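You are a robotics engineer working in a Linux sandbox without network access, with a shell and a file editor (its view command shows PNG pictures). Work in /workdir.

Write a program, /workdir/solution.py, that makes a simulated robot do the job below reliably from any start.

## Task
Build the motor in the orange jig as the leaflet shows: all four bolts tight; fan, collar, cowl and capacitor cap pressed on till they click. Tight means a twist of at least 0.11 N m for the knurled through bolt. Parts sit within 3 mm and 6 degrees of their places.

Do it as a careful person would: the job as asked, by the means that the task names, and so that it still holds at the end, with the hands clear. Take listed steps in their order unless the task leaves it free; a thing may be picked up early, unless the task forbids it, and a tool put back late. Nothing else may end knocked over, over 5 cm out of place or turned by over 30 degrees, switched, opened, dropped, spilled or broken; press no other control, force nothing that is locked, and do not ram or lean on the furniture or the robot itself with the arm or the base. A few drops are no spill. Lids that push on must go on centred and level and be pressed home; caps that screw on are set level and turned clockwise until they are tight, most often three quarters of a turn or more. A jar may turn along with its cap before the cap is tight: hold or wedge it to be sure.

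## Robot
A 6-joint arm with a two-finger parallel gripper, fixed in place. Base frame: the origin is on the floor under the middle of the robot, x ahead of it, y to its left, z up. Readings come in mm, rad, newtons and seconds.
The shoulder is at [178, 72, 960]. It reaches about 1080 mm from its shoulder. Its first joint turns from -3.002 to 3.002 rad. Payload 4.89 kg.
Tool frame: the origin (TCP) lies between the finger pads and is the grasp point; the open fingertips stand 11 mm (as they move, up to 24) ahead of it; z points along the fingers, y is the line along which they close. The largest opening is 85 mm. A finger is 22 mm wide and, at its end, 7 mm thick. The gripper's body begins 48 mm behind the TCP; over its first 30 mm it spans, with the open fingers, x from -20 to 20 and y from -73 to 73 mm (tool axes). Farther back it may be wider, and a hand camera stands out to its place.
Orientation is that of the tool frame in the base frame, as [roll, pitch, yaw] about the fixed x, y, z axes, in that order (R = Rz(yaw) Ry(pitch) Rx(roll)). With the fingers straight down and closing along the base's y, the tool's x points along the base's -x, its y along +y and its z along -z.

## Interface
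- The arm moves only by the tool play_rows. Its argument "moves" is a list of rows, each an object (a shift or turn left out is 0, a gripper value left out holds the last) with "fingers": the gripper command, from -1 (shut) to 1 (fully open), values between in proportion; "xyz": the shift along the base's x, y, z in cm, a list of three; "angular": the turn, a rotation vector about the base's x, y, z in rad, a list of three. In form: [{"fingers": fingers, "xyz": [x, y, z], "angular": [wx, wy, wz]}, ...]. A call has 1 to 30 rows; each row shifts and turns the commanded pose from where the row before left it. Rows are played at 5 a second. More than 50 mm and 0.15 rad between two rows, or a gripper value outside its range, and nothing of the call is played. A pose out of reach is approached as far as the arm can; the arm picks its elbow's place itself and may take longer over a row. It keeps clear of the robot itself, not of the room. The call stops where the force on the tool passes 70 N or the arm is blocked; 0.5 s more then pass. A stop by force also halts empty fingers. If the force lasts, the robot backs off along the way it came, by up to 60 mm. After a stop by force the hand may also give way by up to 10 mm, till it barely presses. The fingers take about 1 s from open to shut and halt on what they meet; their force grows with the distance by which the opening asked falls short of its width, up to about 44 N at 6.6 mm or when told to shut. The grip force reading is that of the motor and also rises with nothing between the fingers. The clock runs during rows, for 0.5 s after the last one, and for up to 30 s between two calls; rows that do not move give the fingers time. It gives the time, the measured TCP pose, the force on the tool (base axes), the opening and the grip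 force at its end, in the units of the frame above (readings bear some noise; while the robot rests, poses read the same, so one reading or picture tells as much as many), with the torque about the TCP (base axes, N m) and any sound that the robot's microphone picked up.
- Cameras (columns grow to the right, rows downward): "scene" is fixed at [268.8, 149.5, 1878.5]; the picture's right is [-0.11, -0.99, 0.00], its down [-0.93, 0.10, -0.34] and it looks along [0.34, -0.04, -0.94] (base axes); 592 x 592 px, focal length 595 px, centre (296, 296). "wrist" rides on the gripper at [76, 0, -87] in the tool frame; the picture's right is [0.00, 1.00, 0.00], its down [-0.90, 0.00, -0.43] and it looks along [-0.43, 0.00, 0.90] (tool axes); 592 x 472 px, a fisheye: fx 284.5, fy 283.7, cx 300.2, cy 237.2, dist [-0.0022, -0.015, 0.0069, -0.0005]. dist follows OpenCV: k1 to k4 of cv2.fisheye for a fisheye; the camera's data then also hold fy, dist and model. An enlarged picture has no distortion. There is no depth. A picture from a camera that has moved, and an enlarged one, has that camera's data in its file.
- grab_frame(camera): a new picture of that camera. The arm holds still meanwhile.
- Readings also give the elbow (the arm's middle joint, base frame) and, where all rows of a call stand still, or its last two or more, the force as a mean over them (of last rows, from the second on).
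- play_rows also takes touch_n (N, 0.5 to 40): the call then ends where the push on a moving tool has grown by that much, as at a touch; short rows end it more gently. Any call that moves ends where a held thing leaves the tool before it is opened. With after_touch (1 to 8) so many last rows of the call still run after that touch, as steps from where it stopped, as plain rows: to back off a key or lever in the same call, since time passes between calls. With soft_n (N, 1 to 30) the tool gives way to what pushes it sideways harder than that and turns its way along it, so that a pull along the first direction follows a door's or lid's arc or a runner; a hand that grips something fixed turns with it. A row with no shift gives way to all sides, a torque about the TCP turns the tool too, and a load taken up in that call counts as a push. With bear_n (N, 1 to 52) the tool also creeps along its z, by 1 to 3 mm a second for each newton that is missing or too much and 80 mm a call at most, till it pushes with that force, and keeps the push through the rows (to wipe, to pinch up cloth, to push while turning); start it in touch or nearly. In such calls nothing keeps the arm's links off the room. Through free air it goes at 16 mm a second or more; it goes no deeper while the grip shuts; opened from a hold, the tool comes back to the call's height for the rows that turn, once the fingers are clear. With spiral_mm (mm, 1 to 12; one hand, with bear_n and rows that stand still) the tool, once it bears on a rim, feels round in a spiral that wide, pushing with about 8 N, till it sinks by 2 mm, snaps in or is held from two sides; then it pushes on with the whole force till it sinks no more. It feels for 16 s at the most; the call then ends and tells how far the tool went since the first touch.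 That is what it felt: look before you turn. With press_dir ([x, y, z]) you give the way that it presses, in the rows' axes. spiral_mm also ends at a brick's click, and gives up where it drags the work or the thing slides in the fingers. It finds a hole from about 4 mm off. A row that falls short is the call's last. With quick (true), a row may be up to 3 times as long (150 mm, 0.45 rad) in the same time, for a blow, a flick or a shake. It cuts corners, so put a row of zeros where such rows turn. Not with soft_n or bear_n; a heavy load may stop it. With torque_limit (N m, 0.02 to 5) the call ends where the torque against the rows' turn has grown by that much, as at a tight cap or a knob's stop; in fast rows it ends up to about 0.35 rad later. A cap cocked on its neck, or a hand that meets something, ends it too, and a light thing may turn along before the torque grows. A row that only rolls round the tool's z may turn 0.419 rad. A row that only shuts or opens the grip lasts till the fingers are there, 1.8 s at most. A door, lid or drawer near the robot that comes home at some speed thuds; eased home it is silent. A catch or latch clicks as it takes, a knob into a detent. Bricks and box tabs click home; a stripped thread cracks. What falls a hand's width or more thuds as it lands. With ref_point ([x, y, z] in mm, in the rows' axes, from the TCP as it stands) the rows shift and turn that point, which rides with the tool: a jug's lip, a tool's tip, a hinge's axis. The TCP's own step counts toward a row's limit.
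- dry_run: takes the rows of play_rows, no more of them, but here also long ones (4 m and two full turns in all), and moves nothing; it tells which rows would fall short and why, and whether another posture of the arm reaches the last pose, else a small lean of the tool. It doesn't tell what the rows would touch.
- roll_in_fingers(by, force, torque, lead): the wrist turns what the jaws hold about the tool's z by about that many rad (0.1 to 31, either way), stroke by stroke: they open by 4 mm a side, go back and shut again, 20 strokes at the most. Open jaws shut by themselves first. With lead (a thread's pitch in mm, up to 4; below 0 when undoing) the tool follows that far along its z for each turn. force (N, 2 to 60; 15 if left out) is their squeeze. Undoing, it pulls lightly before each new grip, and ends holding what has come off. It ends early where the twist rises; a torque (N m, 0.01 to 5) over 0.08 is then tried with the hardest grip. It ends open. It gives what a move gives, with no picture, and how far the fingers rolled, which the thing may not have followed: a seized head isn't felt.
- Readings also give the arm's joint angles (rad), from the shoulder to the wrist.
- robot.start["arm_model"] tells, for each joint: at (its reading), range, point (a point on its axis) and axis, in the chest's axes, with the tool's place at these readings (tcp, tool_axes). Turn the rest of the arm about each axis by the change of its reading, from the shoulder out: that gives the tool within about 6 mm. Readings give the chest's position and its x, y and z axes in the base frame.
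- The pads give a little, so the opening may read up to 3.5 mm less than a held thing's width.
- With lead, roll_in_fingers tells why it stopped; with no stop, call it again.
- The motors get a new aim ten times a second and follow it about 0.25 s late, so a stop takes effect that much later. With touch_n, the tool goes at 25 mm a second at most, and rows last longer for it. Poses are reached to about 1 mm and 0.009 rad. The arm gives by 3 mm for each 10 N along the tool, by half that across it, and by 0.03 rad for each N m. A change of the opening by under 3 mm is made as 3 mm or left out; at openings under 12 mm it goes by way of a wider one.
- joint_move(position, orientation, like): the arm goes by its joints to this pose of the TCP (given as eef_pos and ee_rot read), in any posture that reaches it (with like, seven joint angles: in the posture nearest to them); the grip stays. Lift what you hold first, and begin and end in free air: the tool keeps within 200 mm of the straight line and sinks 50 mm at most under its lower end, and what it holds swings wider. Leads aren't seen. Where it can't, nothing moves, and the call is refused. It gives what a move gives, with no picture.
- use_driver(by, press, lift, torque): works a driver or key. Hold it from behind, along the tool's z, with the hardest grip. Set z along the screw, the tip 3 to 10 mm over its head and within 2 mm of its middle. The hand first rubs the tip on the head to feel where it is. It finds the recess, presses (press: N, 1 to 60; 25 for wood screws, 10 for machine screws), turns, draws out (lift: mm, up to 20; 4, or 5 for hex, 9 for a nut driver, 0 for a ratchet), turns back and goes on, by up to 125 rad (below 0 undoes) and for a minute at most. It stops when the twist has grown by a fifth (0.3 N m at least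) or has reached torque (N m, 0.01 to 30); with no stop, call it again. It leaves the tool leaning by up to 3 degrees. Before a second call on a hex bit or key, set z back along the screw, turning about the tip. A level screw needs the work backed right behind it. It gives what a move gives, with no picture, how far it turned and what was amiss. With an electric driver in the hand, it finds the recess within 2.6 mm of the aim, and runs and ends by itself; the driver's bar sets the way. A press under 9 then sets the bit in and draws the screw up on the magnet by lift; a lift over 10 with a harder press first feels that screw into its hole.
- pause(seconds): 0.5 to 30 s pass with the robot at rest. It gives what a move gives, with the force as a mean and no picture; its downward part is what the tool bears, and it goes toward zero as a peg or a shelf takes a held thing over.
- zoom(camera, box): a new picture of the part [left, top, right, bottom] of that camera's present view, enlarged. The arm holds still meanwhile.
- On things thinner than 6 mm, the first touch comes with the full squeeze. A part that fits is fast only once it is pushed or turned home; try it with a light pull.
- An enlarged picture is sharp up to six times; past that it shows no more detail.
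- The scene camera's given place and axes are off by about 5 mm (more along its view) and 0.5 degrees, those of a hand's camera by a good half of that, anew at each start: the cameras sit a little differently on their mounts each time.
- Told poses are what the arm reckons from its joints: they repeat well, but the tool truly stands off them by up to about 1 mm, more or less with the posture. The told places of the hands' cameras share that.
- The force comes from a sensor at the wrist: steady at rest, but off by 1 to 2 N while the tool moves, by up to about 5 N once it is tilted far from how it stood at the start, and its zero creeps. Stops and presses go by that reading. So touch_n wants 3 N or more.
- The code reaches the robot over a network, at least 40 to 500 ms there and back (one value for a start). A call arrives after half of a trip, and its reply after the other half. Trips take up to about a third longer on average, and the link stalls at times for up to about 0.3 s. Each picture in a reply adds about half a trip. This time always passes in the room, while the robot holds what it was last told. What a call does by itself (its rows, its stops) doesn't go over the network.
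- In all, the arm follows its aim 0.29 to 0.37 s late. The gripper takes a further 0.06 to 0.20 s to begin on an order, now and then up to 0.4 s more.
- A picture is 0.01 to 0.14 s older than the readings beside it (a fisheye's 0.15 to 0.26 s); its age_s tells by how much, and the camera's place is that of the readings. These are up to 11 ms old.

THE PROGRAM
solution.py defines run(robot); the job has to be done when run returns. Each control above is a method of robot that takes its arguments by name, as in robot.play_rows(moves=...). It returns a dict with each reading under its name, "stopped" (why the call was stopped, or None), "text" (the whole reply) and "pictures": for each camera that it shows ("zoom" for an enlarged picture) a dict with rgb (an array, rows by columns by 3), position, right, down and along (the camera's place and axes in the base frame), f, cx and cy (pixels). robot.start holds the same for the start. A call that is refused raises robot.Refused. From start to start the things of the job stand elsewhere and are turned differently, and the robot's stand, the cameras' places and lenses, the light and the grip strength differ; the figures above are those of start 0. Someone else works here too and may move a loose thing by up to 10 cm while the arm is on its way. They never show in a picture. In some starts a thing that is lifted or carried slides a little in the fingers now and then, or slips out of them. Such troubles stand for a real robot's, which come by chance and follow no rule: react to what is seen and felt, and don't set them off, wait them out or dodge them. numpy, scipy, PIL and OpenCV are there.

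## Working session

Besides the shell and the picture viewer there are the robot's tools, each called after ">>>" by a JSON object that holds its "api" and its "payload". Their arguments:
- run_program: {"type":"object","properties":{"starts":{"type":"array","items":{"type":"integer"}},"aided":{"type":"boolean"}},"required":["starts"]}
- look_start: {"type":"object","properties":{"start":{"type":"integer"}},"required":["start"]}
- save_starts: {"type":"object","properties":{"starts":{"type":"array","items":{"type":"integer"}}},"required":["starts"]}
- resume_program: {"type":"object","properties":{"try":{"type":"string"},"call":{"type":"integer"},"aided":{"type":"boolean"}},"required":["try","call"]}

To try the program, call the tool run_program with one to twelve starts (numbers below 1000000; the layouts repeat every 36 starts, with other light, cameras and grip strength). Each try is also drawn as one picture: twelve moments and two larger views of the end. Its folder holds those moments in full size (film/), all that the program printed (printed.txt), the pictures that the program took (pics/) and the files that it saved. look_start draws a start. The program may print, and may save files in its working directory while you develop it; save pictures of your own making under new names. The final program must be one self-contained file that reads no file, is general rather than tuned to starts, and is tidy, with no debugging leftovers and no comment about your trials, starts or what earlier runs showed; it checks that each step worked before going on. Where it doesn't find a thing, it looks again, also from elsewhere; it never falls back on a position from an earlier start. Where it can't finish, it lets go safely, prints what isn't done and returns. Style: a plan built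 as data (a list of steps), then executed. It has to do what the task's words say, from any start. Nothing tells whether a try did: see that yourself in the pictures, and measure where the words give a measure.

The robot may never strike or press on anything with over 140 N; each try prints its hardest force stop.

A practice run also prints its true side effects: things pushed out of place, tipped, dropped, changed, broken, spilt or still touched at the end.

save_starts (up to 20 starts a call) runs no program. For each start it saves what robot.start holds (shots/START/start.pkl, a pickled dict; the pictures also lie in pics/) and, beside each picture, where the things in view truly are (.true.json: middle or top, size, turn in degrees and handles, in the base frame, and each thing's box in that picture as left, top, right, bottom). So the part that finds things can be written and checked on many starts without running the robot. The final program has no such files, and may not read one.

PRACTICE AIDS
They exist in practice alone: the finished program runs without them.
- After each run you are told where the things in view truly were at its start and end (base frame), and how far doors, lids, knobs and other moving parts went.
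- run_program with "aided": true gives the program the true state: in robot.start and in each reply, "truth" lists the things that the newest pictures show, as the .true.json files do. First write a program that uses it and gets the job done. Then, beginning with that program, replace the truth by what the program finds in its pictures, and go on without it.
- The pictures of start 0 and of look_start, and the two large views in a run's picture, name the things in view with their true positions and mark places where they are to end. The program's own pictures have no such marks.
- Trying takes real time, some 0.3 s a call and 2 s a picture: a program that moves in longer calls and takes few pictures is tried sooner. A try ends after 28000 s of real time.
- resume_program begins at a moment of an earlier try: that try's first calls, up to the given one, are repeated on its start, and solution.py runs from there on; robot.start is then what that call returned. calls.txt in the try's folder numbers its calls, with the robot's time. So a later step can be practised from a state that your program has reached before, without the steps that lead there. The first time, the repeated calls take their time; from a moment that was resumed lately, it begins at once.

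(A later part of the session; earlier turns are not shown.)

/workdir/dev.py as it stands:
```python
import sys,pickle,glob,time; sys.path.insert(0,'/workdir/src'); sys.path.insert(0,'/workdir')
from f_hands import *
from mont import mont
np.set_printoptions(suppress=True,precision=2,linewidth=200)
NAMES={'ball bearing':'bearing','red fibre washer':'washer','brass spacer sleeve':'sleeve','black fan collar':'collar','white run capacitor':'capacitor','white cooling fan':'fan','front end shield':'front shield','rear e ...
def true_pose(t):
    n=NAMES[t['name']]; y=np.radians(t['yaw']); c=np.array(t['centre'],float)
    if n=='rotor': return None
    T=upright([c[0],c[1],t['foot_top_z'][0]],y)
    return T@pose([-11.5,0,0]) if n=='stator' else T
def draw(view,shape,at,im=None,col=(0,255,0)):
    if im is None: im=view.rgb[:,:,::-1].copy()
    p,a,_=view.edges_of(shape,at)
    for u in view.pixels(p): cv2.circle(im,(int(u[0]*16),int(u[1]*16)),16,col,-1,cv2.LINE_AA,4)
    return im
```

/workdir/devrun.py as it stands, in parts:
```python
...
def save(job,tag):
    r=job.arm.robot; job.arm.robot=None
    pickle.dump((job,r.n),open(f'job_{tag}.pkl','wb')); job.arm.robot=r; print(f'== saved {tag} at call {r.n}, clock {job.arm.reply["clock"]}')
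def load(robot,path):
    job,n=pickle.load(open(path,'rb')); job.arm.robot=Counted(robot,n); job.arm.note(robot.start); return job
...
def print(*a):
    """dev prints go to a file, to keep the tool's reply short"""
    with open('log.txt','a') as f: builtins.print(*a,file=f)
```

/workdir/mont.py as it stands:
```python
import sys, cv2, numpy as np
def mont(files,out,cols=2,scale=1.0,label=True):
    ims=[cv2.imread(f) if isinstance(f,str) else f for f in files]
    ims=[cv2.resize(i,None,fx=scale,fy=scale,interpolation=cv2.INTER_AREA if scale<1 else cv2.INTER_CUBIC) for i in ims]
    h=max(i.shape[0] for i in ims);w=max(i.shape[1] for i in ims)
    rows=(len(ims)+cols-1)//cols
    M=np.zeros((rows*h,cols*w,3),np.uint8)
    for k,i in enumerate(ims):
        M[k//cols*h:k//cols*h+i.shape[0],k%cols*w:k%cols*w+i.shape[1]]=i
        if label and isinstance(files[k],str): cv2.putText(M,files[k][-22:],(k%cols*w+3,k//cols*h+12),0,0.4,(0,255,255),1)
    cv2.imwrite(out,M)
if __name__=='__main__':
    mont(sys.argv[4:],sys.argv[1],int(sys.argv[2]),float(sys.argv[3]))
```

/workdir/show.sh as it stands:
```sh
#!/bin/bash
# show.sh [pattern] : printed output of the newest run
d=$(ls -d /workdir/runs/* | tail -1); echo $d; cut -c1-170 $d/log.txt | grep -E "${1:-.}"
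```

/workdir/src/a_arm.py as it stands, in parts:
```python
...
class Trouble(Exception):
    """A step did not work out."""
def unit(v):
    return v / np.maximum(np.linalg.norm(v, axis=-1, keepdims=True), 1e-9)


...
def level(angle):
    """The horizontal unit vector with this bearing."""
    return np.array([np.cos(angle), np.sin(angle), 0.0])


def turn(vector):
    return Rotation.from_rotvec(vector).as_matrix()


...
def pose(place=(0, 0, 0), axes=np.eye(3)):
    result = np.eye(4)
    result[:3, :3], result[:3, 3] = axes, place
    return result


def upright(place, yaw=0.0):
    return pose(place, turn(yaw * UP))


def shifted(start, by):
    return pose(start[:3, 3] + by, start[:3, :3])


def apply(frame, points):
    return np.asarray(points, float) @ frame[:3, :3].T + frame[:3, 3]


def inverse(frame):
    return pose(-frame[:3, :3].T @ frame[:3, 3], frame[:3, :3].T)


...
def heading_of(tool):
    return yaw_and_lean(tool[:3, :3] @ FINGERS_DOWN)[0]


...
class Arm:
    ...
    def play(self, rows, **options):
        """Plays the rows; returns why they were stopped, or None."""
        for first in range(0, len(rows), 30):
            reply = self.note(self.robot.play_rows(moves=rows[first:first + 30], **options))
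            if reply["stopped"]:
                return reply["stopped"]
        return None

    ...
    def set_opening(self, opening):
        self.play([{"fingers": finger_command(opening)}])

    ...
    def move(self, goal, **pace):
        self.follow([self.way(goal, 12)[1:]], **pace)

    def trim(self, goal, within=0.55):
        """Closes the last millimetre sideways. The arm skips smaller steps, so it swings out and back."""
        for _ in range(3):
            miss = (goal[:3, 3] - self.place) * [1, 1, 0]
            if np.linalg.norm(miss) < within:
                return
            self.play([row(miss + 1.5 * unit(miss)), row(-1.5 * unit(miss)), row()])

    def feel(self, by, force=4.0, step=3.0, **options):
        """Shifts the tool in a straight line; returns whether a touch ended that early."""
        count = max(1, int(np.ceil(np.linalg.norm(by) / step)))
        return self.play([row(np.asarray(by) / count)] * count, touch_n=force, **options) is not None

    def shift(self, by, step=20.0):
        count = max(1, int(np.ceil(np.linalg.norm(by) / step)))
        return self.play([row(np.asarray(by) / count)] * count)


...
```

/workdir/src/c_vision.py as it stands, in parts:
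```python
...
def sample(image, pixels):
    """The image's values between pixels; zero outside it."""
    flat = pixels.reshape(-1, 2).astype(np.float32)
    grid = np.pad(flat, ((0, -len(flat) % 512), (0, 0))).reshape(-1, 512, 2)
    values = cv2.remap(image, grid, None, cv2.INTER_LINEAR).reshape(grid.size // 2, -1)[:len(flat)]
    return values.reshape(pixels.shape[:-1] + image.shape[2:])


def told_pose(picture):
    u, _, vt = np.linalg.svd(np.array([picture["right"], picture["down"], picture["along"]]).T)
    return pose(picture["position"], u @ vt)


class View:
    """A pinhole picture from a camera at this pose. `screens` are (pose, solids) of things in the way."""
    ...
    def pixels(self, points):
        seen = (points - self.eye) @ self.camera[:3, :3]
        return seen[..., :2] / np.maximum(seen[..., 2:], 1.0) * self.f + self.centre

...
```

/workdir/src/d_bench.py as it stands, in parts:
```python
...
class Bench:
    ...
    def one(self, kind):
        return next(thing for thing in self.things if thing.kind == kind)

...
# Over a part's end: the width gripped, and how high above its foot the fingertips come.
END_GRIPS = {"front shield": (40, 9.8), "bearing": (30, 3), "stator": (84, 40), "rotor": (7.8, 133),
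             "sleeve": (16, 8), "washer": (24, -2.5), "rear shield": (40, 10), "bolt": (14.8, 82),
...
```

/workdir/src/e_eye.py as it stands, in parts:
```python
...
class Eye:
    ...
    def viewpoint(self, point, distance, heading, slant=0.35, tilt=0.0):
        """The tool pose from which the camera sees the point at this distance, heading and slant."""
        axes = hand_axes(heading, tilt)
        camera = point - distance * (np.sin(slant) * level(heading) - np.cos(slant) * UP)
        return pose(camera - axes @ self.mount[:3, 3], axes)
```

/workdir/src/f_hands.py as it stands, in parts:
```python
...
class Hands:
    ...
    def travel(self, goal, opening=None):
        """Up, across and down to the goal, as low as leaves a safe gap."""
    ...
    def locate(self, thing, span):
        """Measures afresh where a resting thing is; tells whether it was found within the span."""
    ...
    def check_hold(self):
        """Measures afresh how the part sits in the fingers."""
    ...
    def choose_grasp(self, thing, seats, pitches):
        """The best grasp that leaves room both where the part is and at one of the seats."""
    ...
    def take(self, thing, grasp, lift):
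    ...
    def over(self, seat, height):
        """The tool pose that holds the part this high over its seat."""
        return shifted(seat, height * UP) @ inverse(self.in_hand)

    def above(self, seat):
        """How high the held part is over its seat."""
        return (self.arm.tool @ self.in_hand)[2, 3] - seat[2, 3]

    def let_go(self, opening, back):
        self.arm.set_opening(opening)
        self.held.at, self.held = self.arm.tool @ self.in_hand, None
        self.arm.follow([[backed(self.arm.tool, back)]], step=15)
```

View /tmp/a.png

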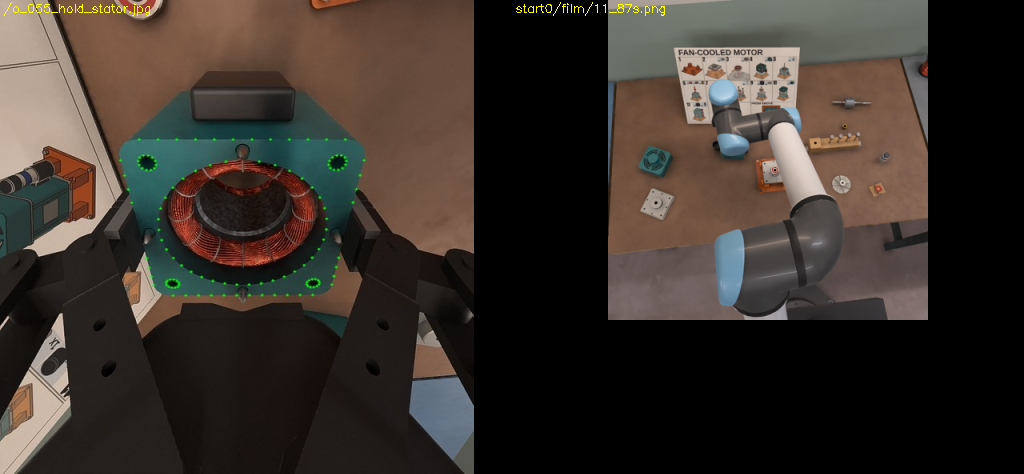

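```bash
cd /workdir; cp solution.py x2.py; cat > solution.py <<'E'
import sys; sys.path.insert(0,'/workdir')
from devrun import *
def run(robot):
    h=load(robot,'/workdir/runs/015_start0/job_bearing.pkl'); a=h.arm; e=h.eye; b=h.bench; a.robot.verbose=True
    t=b.one('stator'); seats=[b.one('front shield').at@upright([0,0,8],k*QUARTER) for k in range(4)]; seats=[max(seats,key=lambda s:-s[1,0])]
    g,seat=h.choose_grasp(t,seats,[0,.25,.5]); h.take(t,g,8)
    print(a.reply['text'])
    a.play([row([0,0,15]),row([0,0,-15])]*5+[row()]); h.check_hold()
    for k in range(10):
        if a.shift([0,0,10],5): break
    print(a.reply['text'], a.reply.keys())
E
```

```text
(no output)
```

>>> {"api": "resume_program", "payload": {"try": "015_start0", "call": 45}}

```text
start 0: the program ran to its end; ended at 101 s after 23 calls; force stops 0; side effects: mo stator is still touched; picture: runs/016_start0/film.png
truly, at the start (base frame, mm): front end shield middle [555.0, 239.0, 749.0], turned -123.0 degrees; ball bearing middle [782.0, 107.0, 744.0], turned 163.0 degrees; teal motor stator middle [742.0, 222.0, 777.0], turned 80.0 degrees; motor rotor middle [881.0, -272.0, 760.0], turned -8.0 degrees; brass spacer sleeve middle [782.0, -226.0, 749.0], turned -174.0 degrees; ball bearing middle [599.0, -10.0, 744.0], turned 15.0 degrees; red fibre washer middle [521.0, -300.0, 755.0], turned -75.0 degrees; rear end shield middle [556.0, 500.0, 750.0], turned -27.0 degrees; white run capacitor middle [635.0, -345.0, 767.0], turned -75.0 degrees; knurled through bolt middle [710.0, -146.0, 790.0], turned -90.0 degrees; knurled through bolt middle [710.0, -178.0, 790.0], turned -90.0 degrees; knurled through bolt middle [710.0, -210.0, 790.0], turned -90.0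 degrees; knurled through bolt middle [710.0, -242.0, 790.0], turned -90.0 degrees; white cooling fan middle [556.0, -172.0, 751.0], turned 92.0 degrees; black fan collar middle [702.0, -5.0, 744.0], turned 35.0 degrees; teal fan cowl middle [712.0, 501.0, 769.0], turned -25.0 degrees
truly, at the end (base frame, mm): front end shield middle [620.0, 70.0, 783.0], turned -180.0 degrees; ball bearing middle [782.0, 107.0, 744.0], turned 163.0 degrees; teal motor stator middle [743.0, 223.0, 855.0], turned 80.0 degrees; motor rotor middle [881.0, -272.0, 760.0], turned -8.0 degrees; brass spacer sleeve middle [782.0, -226.0, 749.0], turned -174.0 degrees; ball bearing middle [620.0, 70.0, 791.0], turned 105.0 degrees; red fibre washer middle [521.0, -300.0, 755.0], turned -75.0 degrees; rear end shield middle [556.0, 500.0, 750.0], turned -27.0 degrees; white run capacitor middle [635.0, -345.0, 767.0], turned -75.0 degrees; knurled through bolt middle [710.0, -146.0, 790.0], turned -90.0 degrees; knurled through bolt middle [710.0, -178.0, 790.0], turned -90.0 degrees; knurled through bolt middle [710.0, -210.0, 790.0], turned -90.0 degrees; knurled through bolt middle [710.0, -242.0, 790.0], turned -90.0 degrees; white cooling fan middle [556.0, -172.0, 751.0], turned 92.0 degrees; black fan collar middle [702.0, -5.0, 744.0], turned 35.0 degrees; teal fan cowl middle [712.0, 501.0, 769.0], turned -25.0 degrees
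```

```bash
cd /workdir; ./show.sh
```

```text
/workdir/runs/016_start0
   #46 play_rows {} [740.5 211.  878.4] F [-0.7, -0.9, 0.5] w 85.3 | 
   #47 locate stator: moved [-0.07  0.75  0.01] [-0.01 -0.01 -0.19] share 0.96 in tool [ -1.     1.14 138.08] z 0.0
   #48 play_rows {} [739.7 211.2 834. ] F [0.4, -0.2, 0.4] w 85.3 | 
   #49 locate stator: moved [-0.39  0.11  0.13] [0.01 0.01 0.05] share 0.98 in tool [ 0.07  0.37 93.55] z 0.1
   #50 play_rows {} [739.7 211.2 834.1] F [-0.7, -0.4, 0.5] w 85.3 | 
   #51 play_rows {} [739.2 212.3 834.3] F [-0.5, -0.2, 0.4] w 85.3 | 
   #52 play_rows {} [740.  211.3 834. ] F [0.3, -0.7, 0.3] w 85.3 | 
   #53 play_rows {'touch_n': 7} [740.  211.3 791.7] F [-0.6, -0.8, -0.1] w 85.3 | 
   #54 play_rows {} [739.6 211.3 791.7] F [-4.8, -0.7, 2.1] w 84.0 | 
   #55 play_rows {} [739.6 211.3 796. ] F [0.4, -1.0, -9.6] w 84.0 | 
   #56 hold stator: moved [ 0.04  0.2  -0.08] [ 0.02 -0.02 -0.19] share 1.00 in tool [-0.07  0.12 51.33] z 4.4
clock: 86.0
eef_pos: [739.6, 211.3, 796.0]
ee_rot: [3.141, 0.003, -1.747]
wrist_force: [0.4, -1.0, -9.6]
wrist_torque: [0.16, 0.06, 0.0]
width: 84.0
grasp_force: 43.5
joint angles: [0.11, 0.737, 0.0, 1.482, 2.22, 1.567, -1.285]
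elbow: [342.9, 38.1, 1275.0]
joints allow a turn about the tool's z of: [4.189, -1.745]
chest position: [0.3, 0.1, 960.1]
chest axes: [[1.0, 0.0, -0.0003], [0.0, 1.0, -0.0001], [0.0003, 0.0001, 1.0]]
   #57 play_rows {} [740.3 211.6 799.6] F [-0.2, -0.7, -9.6] w 84.0 | 
   #58 hold stator: moved [ 0.01 -0.03 -0.01] [-0.01  0.01  0.  ] share 1.00 in tool [-0.04  0.11 51.34] z 8.0
   #59 play_rows {} [740.2 211.5 809. ] F [-0.2, -1.2, -9.9] w 84.0 | 
   #60 play_rows {} [739.4 211.2 821. ] F [-4.4, -0.8, 9.5] w 79.9 | 
   #61 play_rows {} [740.4 211.2 825.6] F [0.2, -1.4, -9.7] w 79.9 | 
   #62 play_rows {} [740.1 211.2 840. ] F [-0.2, -0.3, -9.0] w 79.9 | 
   #63 play_rows {} [740.  211.4 849.1] F [0.0, -0.5, -10.4] w 79.9 | 
   #64 play_rows {} [740.3 211.4 858.8] F [-0.2, -0.5, -9.8] w 79.9 | 
   #65 play_rows {} [740.6 211.5 869.3] F [-0.2, -0.6, -9.4] w 79.9 | 
   #66 play_rows {} [739.9 211.5 879.2] F [0.5, -0.5, -9.5] w 79.9 | 
   #67 play_rows {} [739.9 211.7 889. ] F [-0.5, -1.0, -9.1] w 79.9 | 
   #68 play_rows {} [740.  211.4 899.1] F [-0.7, -0.2, -10.4] w 79.9 | 
clock: 100.7
eef_pos: [740.0, 211.4, 899.1]
ee_rot: [3.14, 0.004, -1.747]
wrist_force: [-0.7, -0.2, -10.4]
wrist_torque: [0.03, -0.11, 0.0]
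width: 79.9
grasp_force: 41.1
joint angles: [0.11, 0.613, 0.0, 1.396, 2.007, 1.566, -1.285]
elbow: [302.0, 34.1, 1308.3]
joints allow a turn about the tool's z of: [4.189, -1.745]
chest position: [0.3, 0.1, 960.1]
chest axes: [[1.0, 0.0, -0.0002], [0.0, 1.0, -0.0001], [0.0002, 0.0001, 1.0]] dict_keys(['stopped', 'text', 'clock', 'eef_pos', 'ee_rot', 'wrist_force', 'wrist_torque', '
```

```bash
cd /workdir
sed -i 's/"stator": (84, 40)/"stator": (84, 35)/' src/d_bench.py
cat >> devrun.py <<'E'
def bring(h,t,seats,pitches,lift,hover):
    a=h.arm
    for k in range(3):
        g,seat=h.choose_grasp(t,seats,pitches); print(t.kind,'grasp',g and (g.pitch,g.width,round(heading_of(t.at@g.hand),2),round(heading_of(seat@g.hand),2)))
        try:
            h.take(t,g,lift); home=shifted(t.at,-lift*UP); w=a.opening
            h.travel(h.over(seat,hover))
            if abs(a.opening-w)>2.5: raise Trouble('width')
            h.check_hold(); return g,seat
        except Trouble as x:
            print('TROUBLE',x); h.held=None; a.set_opening(g.opening); t.at=home
    raise Trouble('gave up')
def rounds(at,z): return [at@upright([0,0,z],k*np.pi/12) for k in range(24)]
def check(h,t,seat):
    t.at=seat.copy(); h.locate(t,3); print('SEAT',t.kind,t.at[:3,3]-seat[:3,3]); t.loose=False
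E
cat > solution.py <<'E'
import sys; sys.path.insert(0,'/workdir')
from devrun import *
def run(robot):
    h=load(robot,'/workdir/runs/015_start0/job_bearing.pkl'); a=h.arm; e=h.eye; b=h.bench; a.robot.verbose=True
    t=b.one('stator'); seats=[b.one('front shield').at@upright([0,0,8],k*QUARTER) for k in range(4)]; seats=[max(seats,key=lambda s:-s[1,0])]
    g,seat=bring(h,t,seats,[0],25,35)
    a.move(h.over(seat,17),step=10); a.trim(h.over(seat,17))
    print('touch',a.feel(-20*UP,8,2),h.above(seat))
    h.let_go(g.opening,60); check(h,t,seat)
    save(h,'stator')
    t=b.one('rotor'); rack=b.one('rack'); h.travel(e.viewpoint(apply(rack.at,[0,0,52]),200,0)); h.locate(rack,4)
    g,seat=bring(h,t,rounds(rack.at,8),[-.785,.785,-.6,.6,-.95,.95],25,70)
    a.move(h.over(seat,48),step=10); a.trim(h.over(seat,48))
    save(h,'rotorin')
    print('touch',a.feel(-58*UP,7,3),h.above(seat))
    h.let_go(g.opening,60); h.locate(t,3); print('seat',t.at[:3,3]-seat[:3,3])
    save(h,'rotor')
E
```

```text
(no output)
```

>>> {"api": "resume_program", "payload": {"try": "015_start0", "call": 45}}

```text
start 0: the program ran to its end; ended at 131 s after 35 calls; force stops 0; side effects: none; picture: runs/017_start0/film.png
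truly, at the start (base frame, mm): front end shield middle [555.0, 239.0, 749.0], turned -123.0 degrees; ball bearing middle [782.0, 107.0, 744.0], turned 163.0 degrees; teal motor stator middle [742.0, 222.0, 777.0], turned 80.0 degrees; motor rotor middle [881.0, -272.0, 760.0], turned -8.0 degrees; brass spacer sleeve middle [782.0, -226.0, 749.0], turned -174.0 degrees; ball bearing middle [599.0, -10.0, 744.0], turned 15.0 degrees; red fibre washer middle [521.0, -300.0, 755.0], turned -75.0 degrees; rear end shield middle [556.0, 500.0, 750.0], turned -27.0 degrees; white run capacitor middle [635.0, -345.0, 767.0], turned -75.0 degrees; knurled through bolt middle [710.0, -146.0, 790.0], turned -90.0 degrees; knurled through bolt middle [710.0, -178.0, 790.0], turned -90.0 degrees; knurled through bolt middle [710.0, -210.0, 790.0], turned -90.0 degrees; knurled through bolt middle [710.0, -242.0, 790.0], turned -90.0 degrees; white cooling fan middle [556.0, -172.0, 751.0], turned 92.0 degrees; black fan collar middle [702.0, -5.0, 744.0], turned 35.0 degrees; teal fan cowl middle [712.0, 501.0, 769.0], turned -25.0 degrees
truly, at the end (base frame, mm): front end shield middle [620.0, 70.0, 783.0], turned 180.0 degrees; ball bearing middle [782.0, 107.0, 744.0], turned 163.0 degrees; teal motor stator middle [620.0, 59.0, 819.0], turned -90.0 degrees; motor rotor middle [782.0, -111.0, 773.0], turned 53.0 degrees; brass spacer sleeve middle [782.0, -226.0, 749.0], turned -174.0 degrees; ball bearing middle [620.0, 70.0, 791.0], turned 105.0 degrees; red fibre washer middle [521.0, -300.0, 755.0], turned -75.0 degrees; rear end shield middle [556.0, 500.0, 750.0], turned -27.0 degrees; white run capacitor middle [635.0, -345.0, 767.0], turned -75.0 degrees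; knurled through bolt middle [710.0, -147.0, 791.0], turned -70.0 degrees; knurled through bolt middle [710.0, -177.0, 791.0], turned -81.0 degrees; knurled through bolt middle [710.0, -210.0, 790.0], turned -90.0 degrees; knurled through bolt middle [710.0, -242.0, 790.0], turned -90.0 degrees; white cooling fan middle [556.0, -172.0, 751.0], turned 92.0 degrees; black fan collar middle [702.0, -5.0, 744.0], turned 35.0 degrees; teal fan cowl middle [712.0, 501.0, 769.0], turned -25.0 degrees
```

```bash
cd /workdir; ./show.sh
```

```text
/workdir/runs/017_start0
stator grasp (0, 84, np.float64(1.4), np.float64(-1.57))
   #46 play_rows {} [740.6 211.  878.3] F [-0.7, -0.9, 0.5] w 85.3 | 
   #47 locate stator: moved [ 0.03  0.74 -0.07] [-0.02 -0.02 -0.19] share 0.96 in tool [ -0.99   1.13 138.06] z -0.1
   #48 play_rows {} [739.9 211.2 834. ] F [0.4, -0.2, 0.4] w 85.3 | 
   #49 locate stator: moved [-0.28  0.13  0.21] [ 0.01 -0.   -0.03] share 0.96 in tool [ 0.06  0.36 93.56] z 0.1
   #50 play_rows {} [739.8 211.3 834.1] F [0.1, -0.3, -0.1] w 85.3 | 
   #51 play_rows {'touch_n': 7} [740.1 211.4 786.9] F [0.0, -0.4, 1.3] w 85.3 | 
   #52 play_rows {} [739.6 211.3 787. ] F [1.9, -0.8, 0.6] w 84.0 | 
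   #53 play_rows {} [739.5 211.6 811.4] F [0.2, 0.0, -9.8] w 84.0 | 
   #54 hold stator: moved [-0.15  0.03 -0.14] [ 0.05 -0.02 -0.  ] share 0.94 in tool [ 0.06  0.12 46.7 ] z 24.4
   #55 play_rows {} [621.   70.3 864.1] F [-0.2, -0.2, -9.2] w 84.0 | 
   #56 hold stator: moved [ 0.01  0.05 -0.01] [ 0.04  0.01 -0.01] share 0.94 in tool [ 0.11  0.13 46.71] z 77.1
   #57 play_rows {} [619.3  70.7 845.9] F [-0.2, -0.7, -9.2] w 84.0 | 
   #58 play_rows {} [620.2  69.6 846. ] F [0.2, -1.0, -9.6] w 84.0 | 
   #59 play_rows {} [619.4  70.6 845.6] F [-0.1, -0.9, -9.1] w 84.0 | 
   #60 play_rows {'touch_n': 8} [619.8  70.9 829. ] F [-1.2, -1.3, -3.7] w 84.0 | 
touch False 0.028679498524070368
   #61 play_rows {} [619.6  70.9 829. ] F [-1.0, -1.2, 0.0] w 85.3 | 
   #62 play_rows {} [619.6  71.5 886.3] F [-0.7, -0.1, -0.4] w 85.3 | 
   #63 locate stator: moved [-0.24  0.55 -0.3 ] [ 0.05 -0.01 -0.21] share 0.90 in tool [ -0.28  -0.   104.34] z 41.7
SEAT stator [-0.24  0.55 -0.3 ]
== saved stator at call 63, clock 100.7
   #64 play_rows {} [715.4 -92.8 896.8] F [-0.5, -0.2, 1.3] w 85.3 | 
   #65 locate rack: moved [-0.75  1.37  0.01] [-0.    0.   -0.02] share 0.98 in tool [  5.75   1.51 156.49] z 0.0
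rotor grasp (-0.785, 9.6, np.float64(1.54), np.float64(-0.26))
   #66 play_rows {} [ 844.3 -376.2  846.2] F [-0.7, -0.8, -0.4] w 18.8 | 
   #67 locate rotor: moved [ 1.66  4.7  -1.5 ] [-0.92  0.13 -0.79] share 0.62 in tool [-70.7    0.28 199.14] z 18.8
   #68 play_rows {} [ 855.6 -340.   816.9] F [-1.2, -0.9, -0.3] w 18.8 | 
   #69 locate rotor: moved [-0.56  0.02  0.89] [ 0.49 -0.07  0.18] share 0.61 in tool [-69.19  -0.68 149.44] z 19.7
   #70 play_rows {'touch_n': 7} [ 872.3 -302.2  776.5] F [-1.4, -4.5, 1.5] w 18.8 | 
   #71 play_rows {} [ 872.6 -300.7  775.9] F [-0.7, -2.9, 0.0] w 9.7 | 
   #72 play_rows {} [ 873.  -299.9  800.5] F [-0.3, -0.9, -4.2] w 9.7 | 
   #73 hold rotor: moved [-0.19  0.02 -0.88] [-0.48 -0.07  0.06] share 0.58 in tool [-68.94   0.21  90.44] z 43.4
   #74 play_rows {} [725.2 -96.5 932. ] F [-0.5, -1.2, -2.8] w 9.7 | 
   #75 hold rotor: moved [ 2.48  1.04 -0.97] [-0.03 -0.77  0.15] share 0.48 in tool [-71.12   1.87  89.62] z 78.1
   #76 play_rows {} [723.5 -97.1 918.2] F [1.4, -2.5, 22.4] w 9.7 | 
== saved rotorin at call 76, clock 126.2
   #77 play_rows {'touch_n': 7} [723.9 -97.7 908.8] F [1.4, -1.3, -3.9] w 9.2 | stopped in row 5: the force on the tool changed by as much a
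touch True 47.18677911198654
   #78 play_rows {} [722.9 -97.  909.7] F [0.9, -1.1, 0.9] w 18.8 | 
   #79 play_rows {} [ 748.2 -103.8  934.7] F [0.3, -1.1, 0.8] w 18.8 | 
   #80 locate rotor: moved [ 2.9  -0.66 -0.05] [-0.01 -0.03  0.  ] share 0.18 in tool [-72.34   2.07 124.16] z 56.0
seat [-1.16 -0.15 48.  ]
== saved rotor at call 80, clock 130.5
```

```bash
cd /workdir; python3 mont.py /tmp/a.png 3 1 runs/017_start0/o_*rotor*.jpg runs/017_start0/o_*rack*.jpg
```

```text
(no output)
```

View /tmp/a.png

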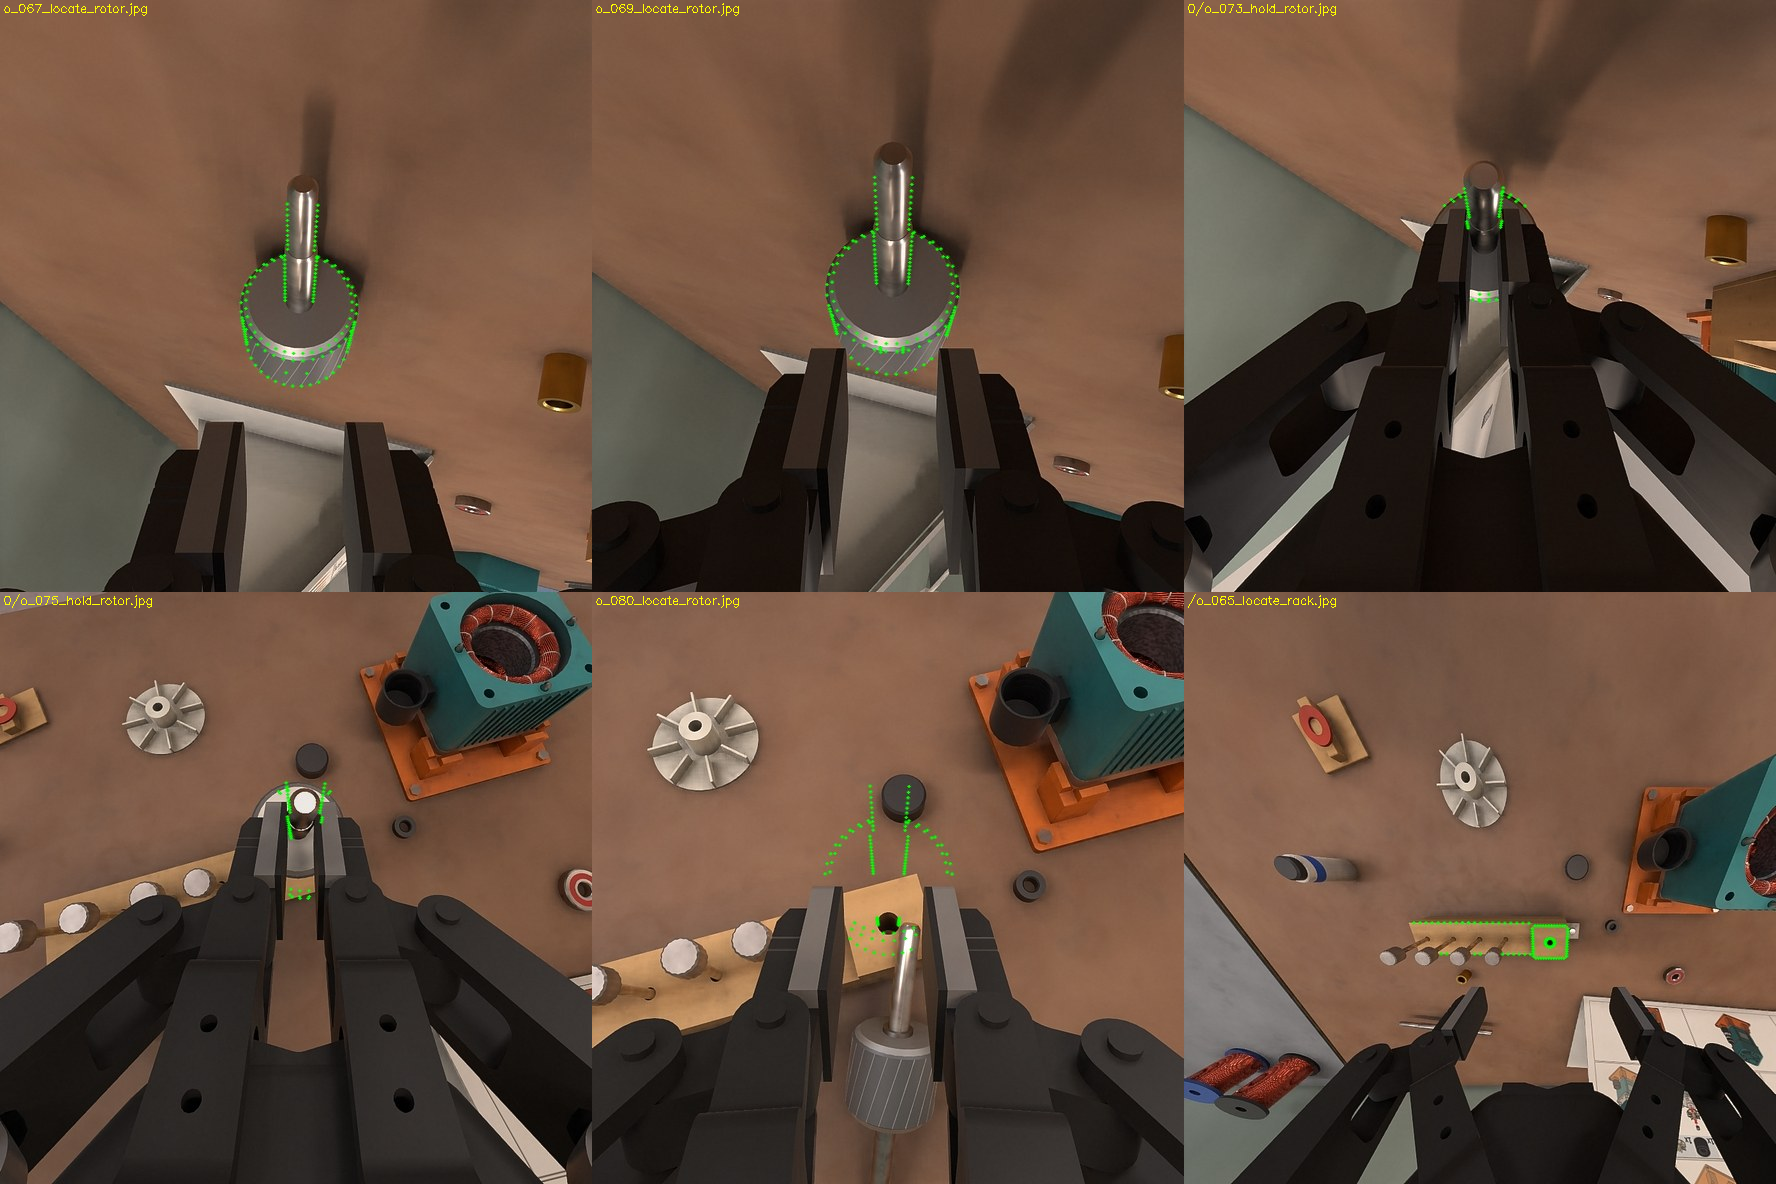

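```bash
cd /workdir; cat > t2.py <<'E'
from dev import *
L=pickle.load(open('geo0.pkl','rb'))+pickle.load(open('geo1.pkl','rb')); he=np.load('he0.npy'); fix=pose(he[:3],turn(he[3:])); Z=741.15
V=[View(z,told_pose(z)@fix) for z in L if z['tag']=='rotor']; print(len(V))
ry=np.radians(-98); T=pose(np.array([881.3,-272.8,Z+20.3])-78.7*level(ry),turn(ry*UP)@turn([0,np.pi/2,0]))
T,q=fit(V,SHAPES['rotor'],T,(1,3,3,.05,.02,1e-4),T[:3,:3]); print(q)
ims=[]
for v in V[:5]:
    e=apply(inverse(T),v.eye); print(e)
    n=unit(e*[1,1,0]); side=np.cross(UP,n)
    zz,ss=np.meshgrid(np.arange(-6,164,.1),np.arange(-23,23,.1)) ; P=apply(T,ss[...,None]*side+zz[...,None]*UP)
    im=sample(v.rgb,v.pixels(P))[:,:,::-1].copy()
    for k in range(60,1700,100): im[::4,k]=(0,255,0)
    for k in range(30,460,50): im[k,::6]=(0,255,0)
    ims.append(im)
mont(ims[:4],'/tmp/a.png',1,0.9)
E
python3 t2.py
```

```text
5
0.6454352441613588
[-209.1   -15.94   29.43]
[-209.57  -48.68   60.82]
[-208.77  -41.96  111.  ]
[-209.88   -1.79  131.43]
[-125.86 -156.9     2.27]
```

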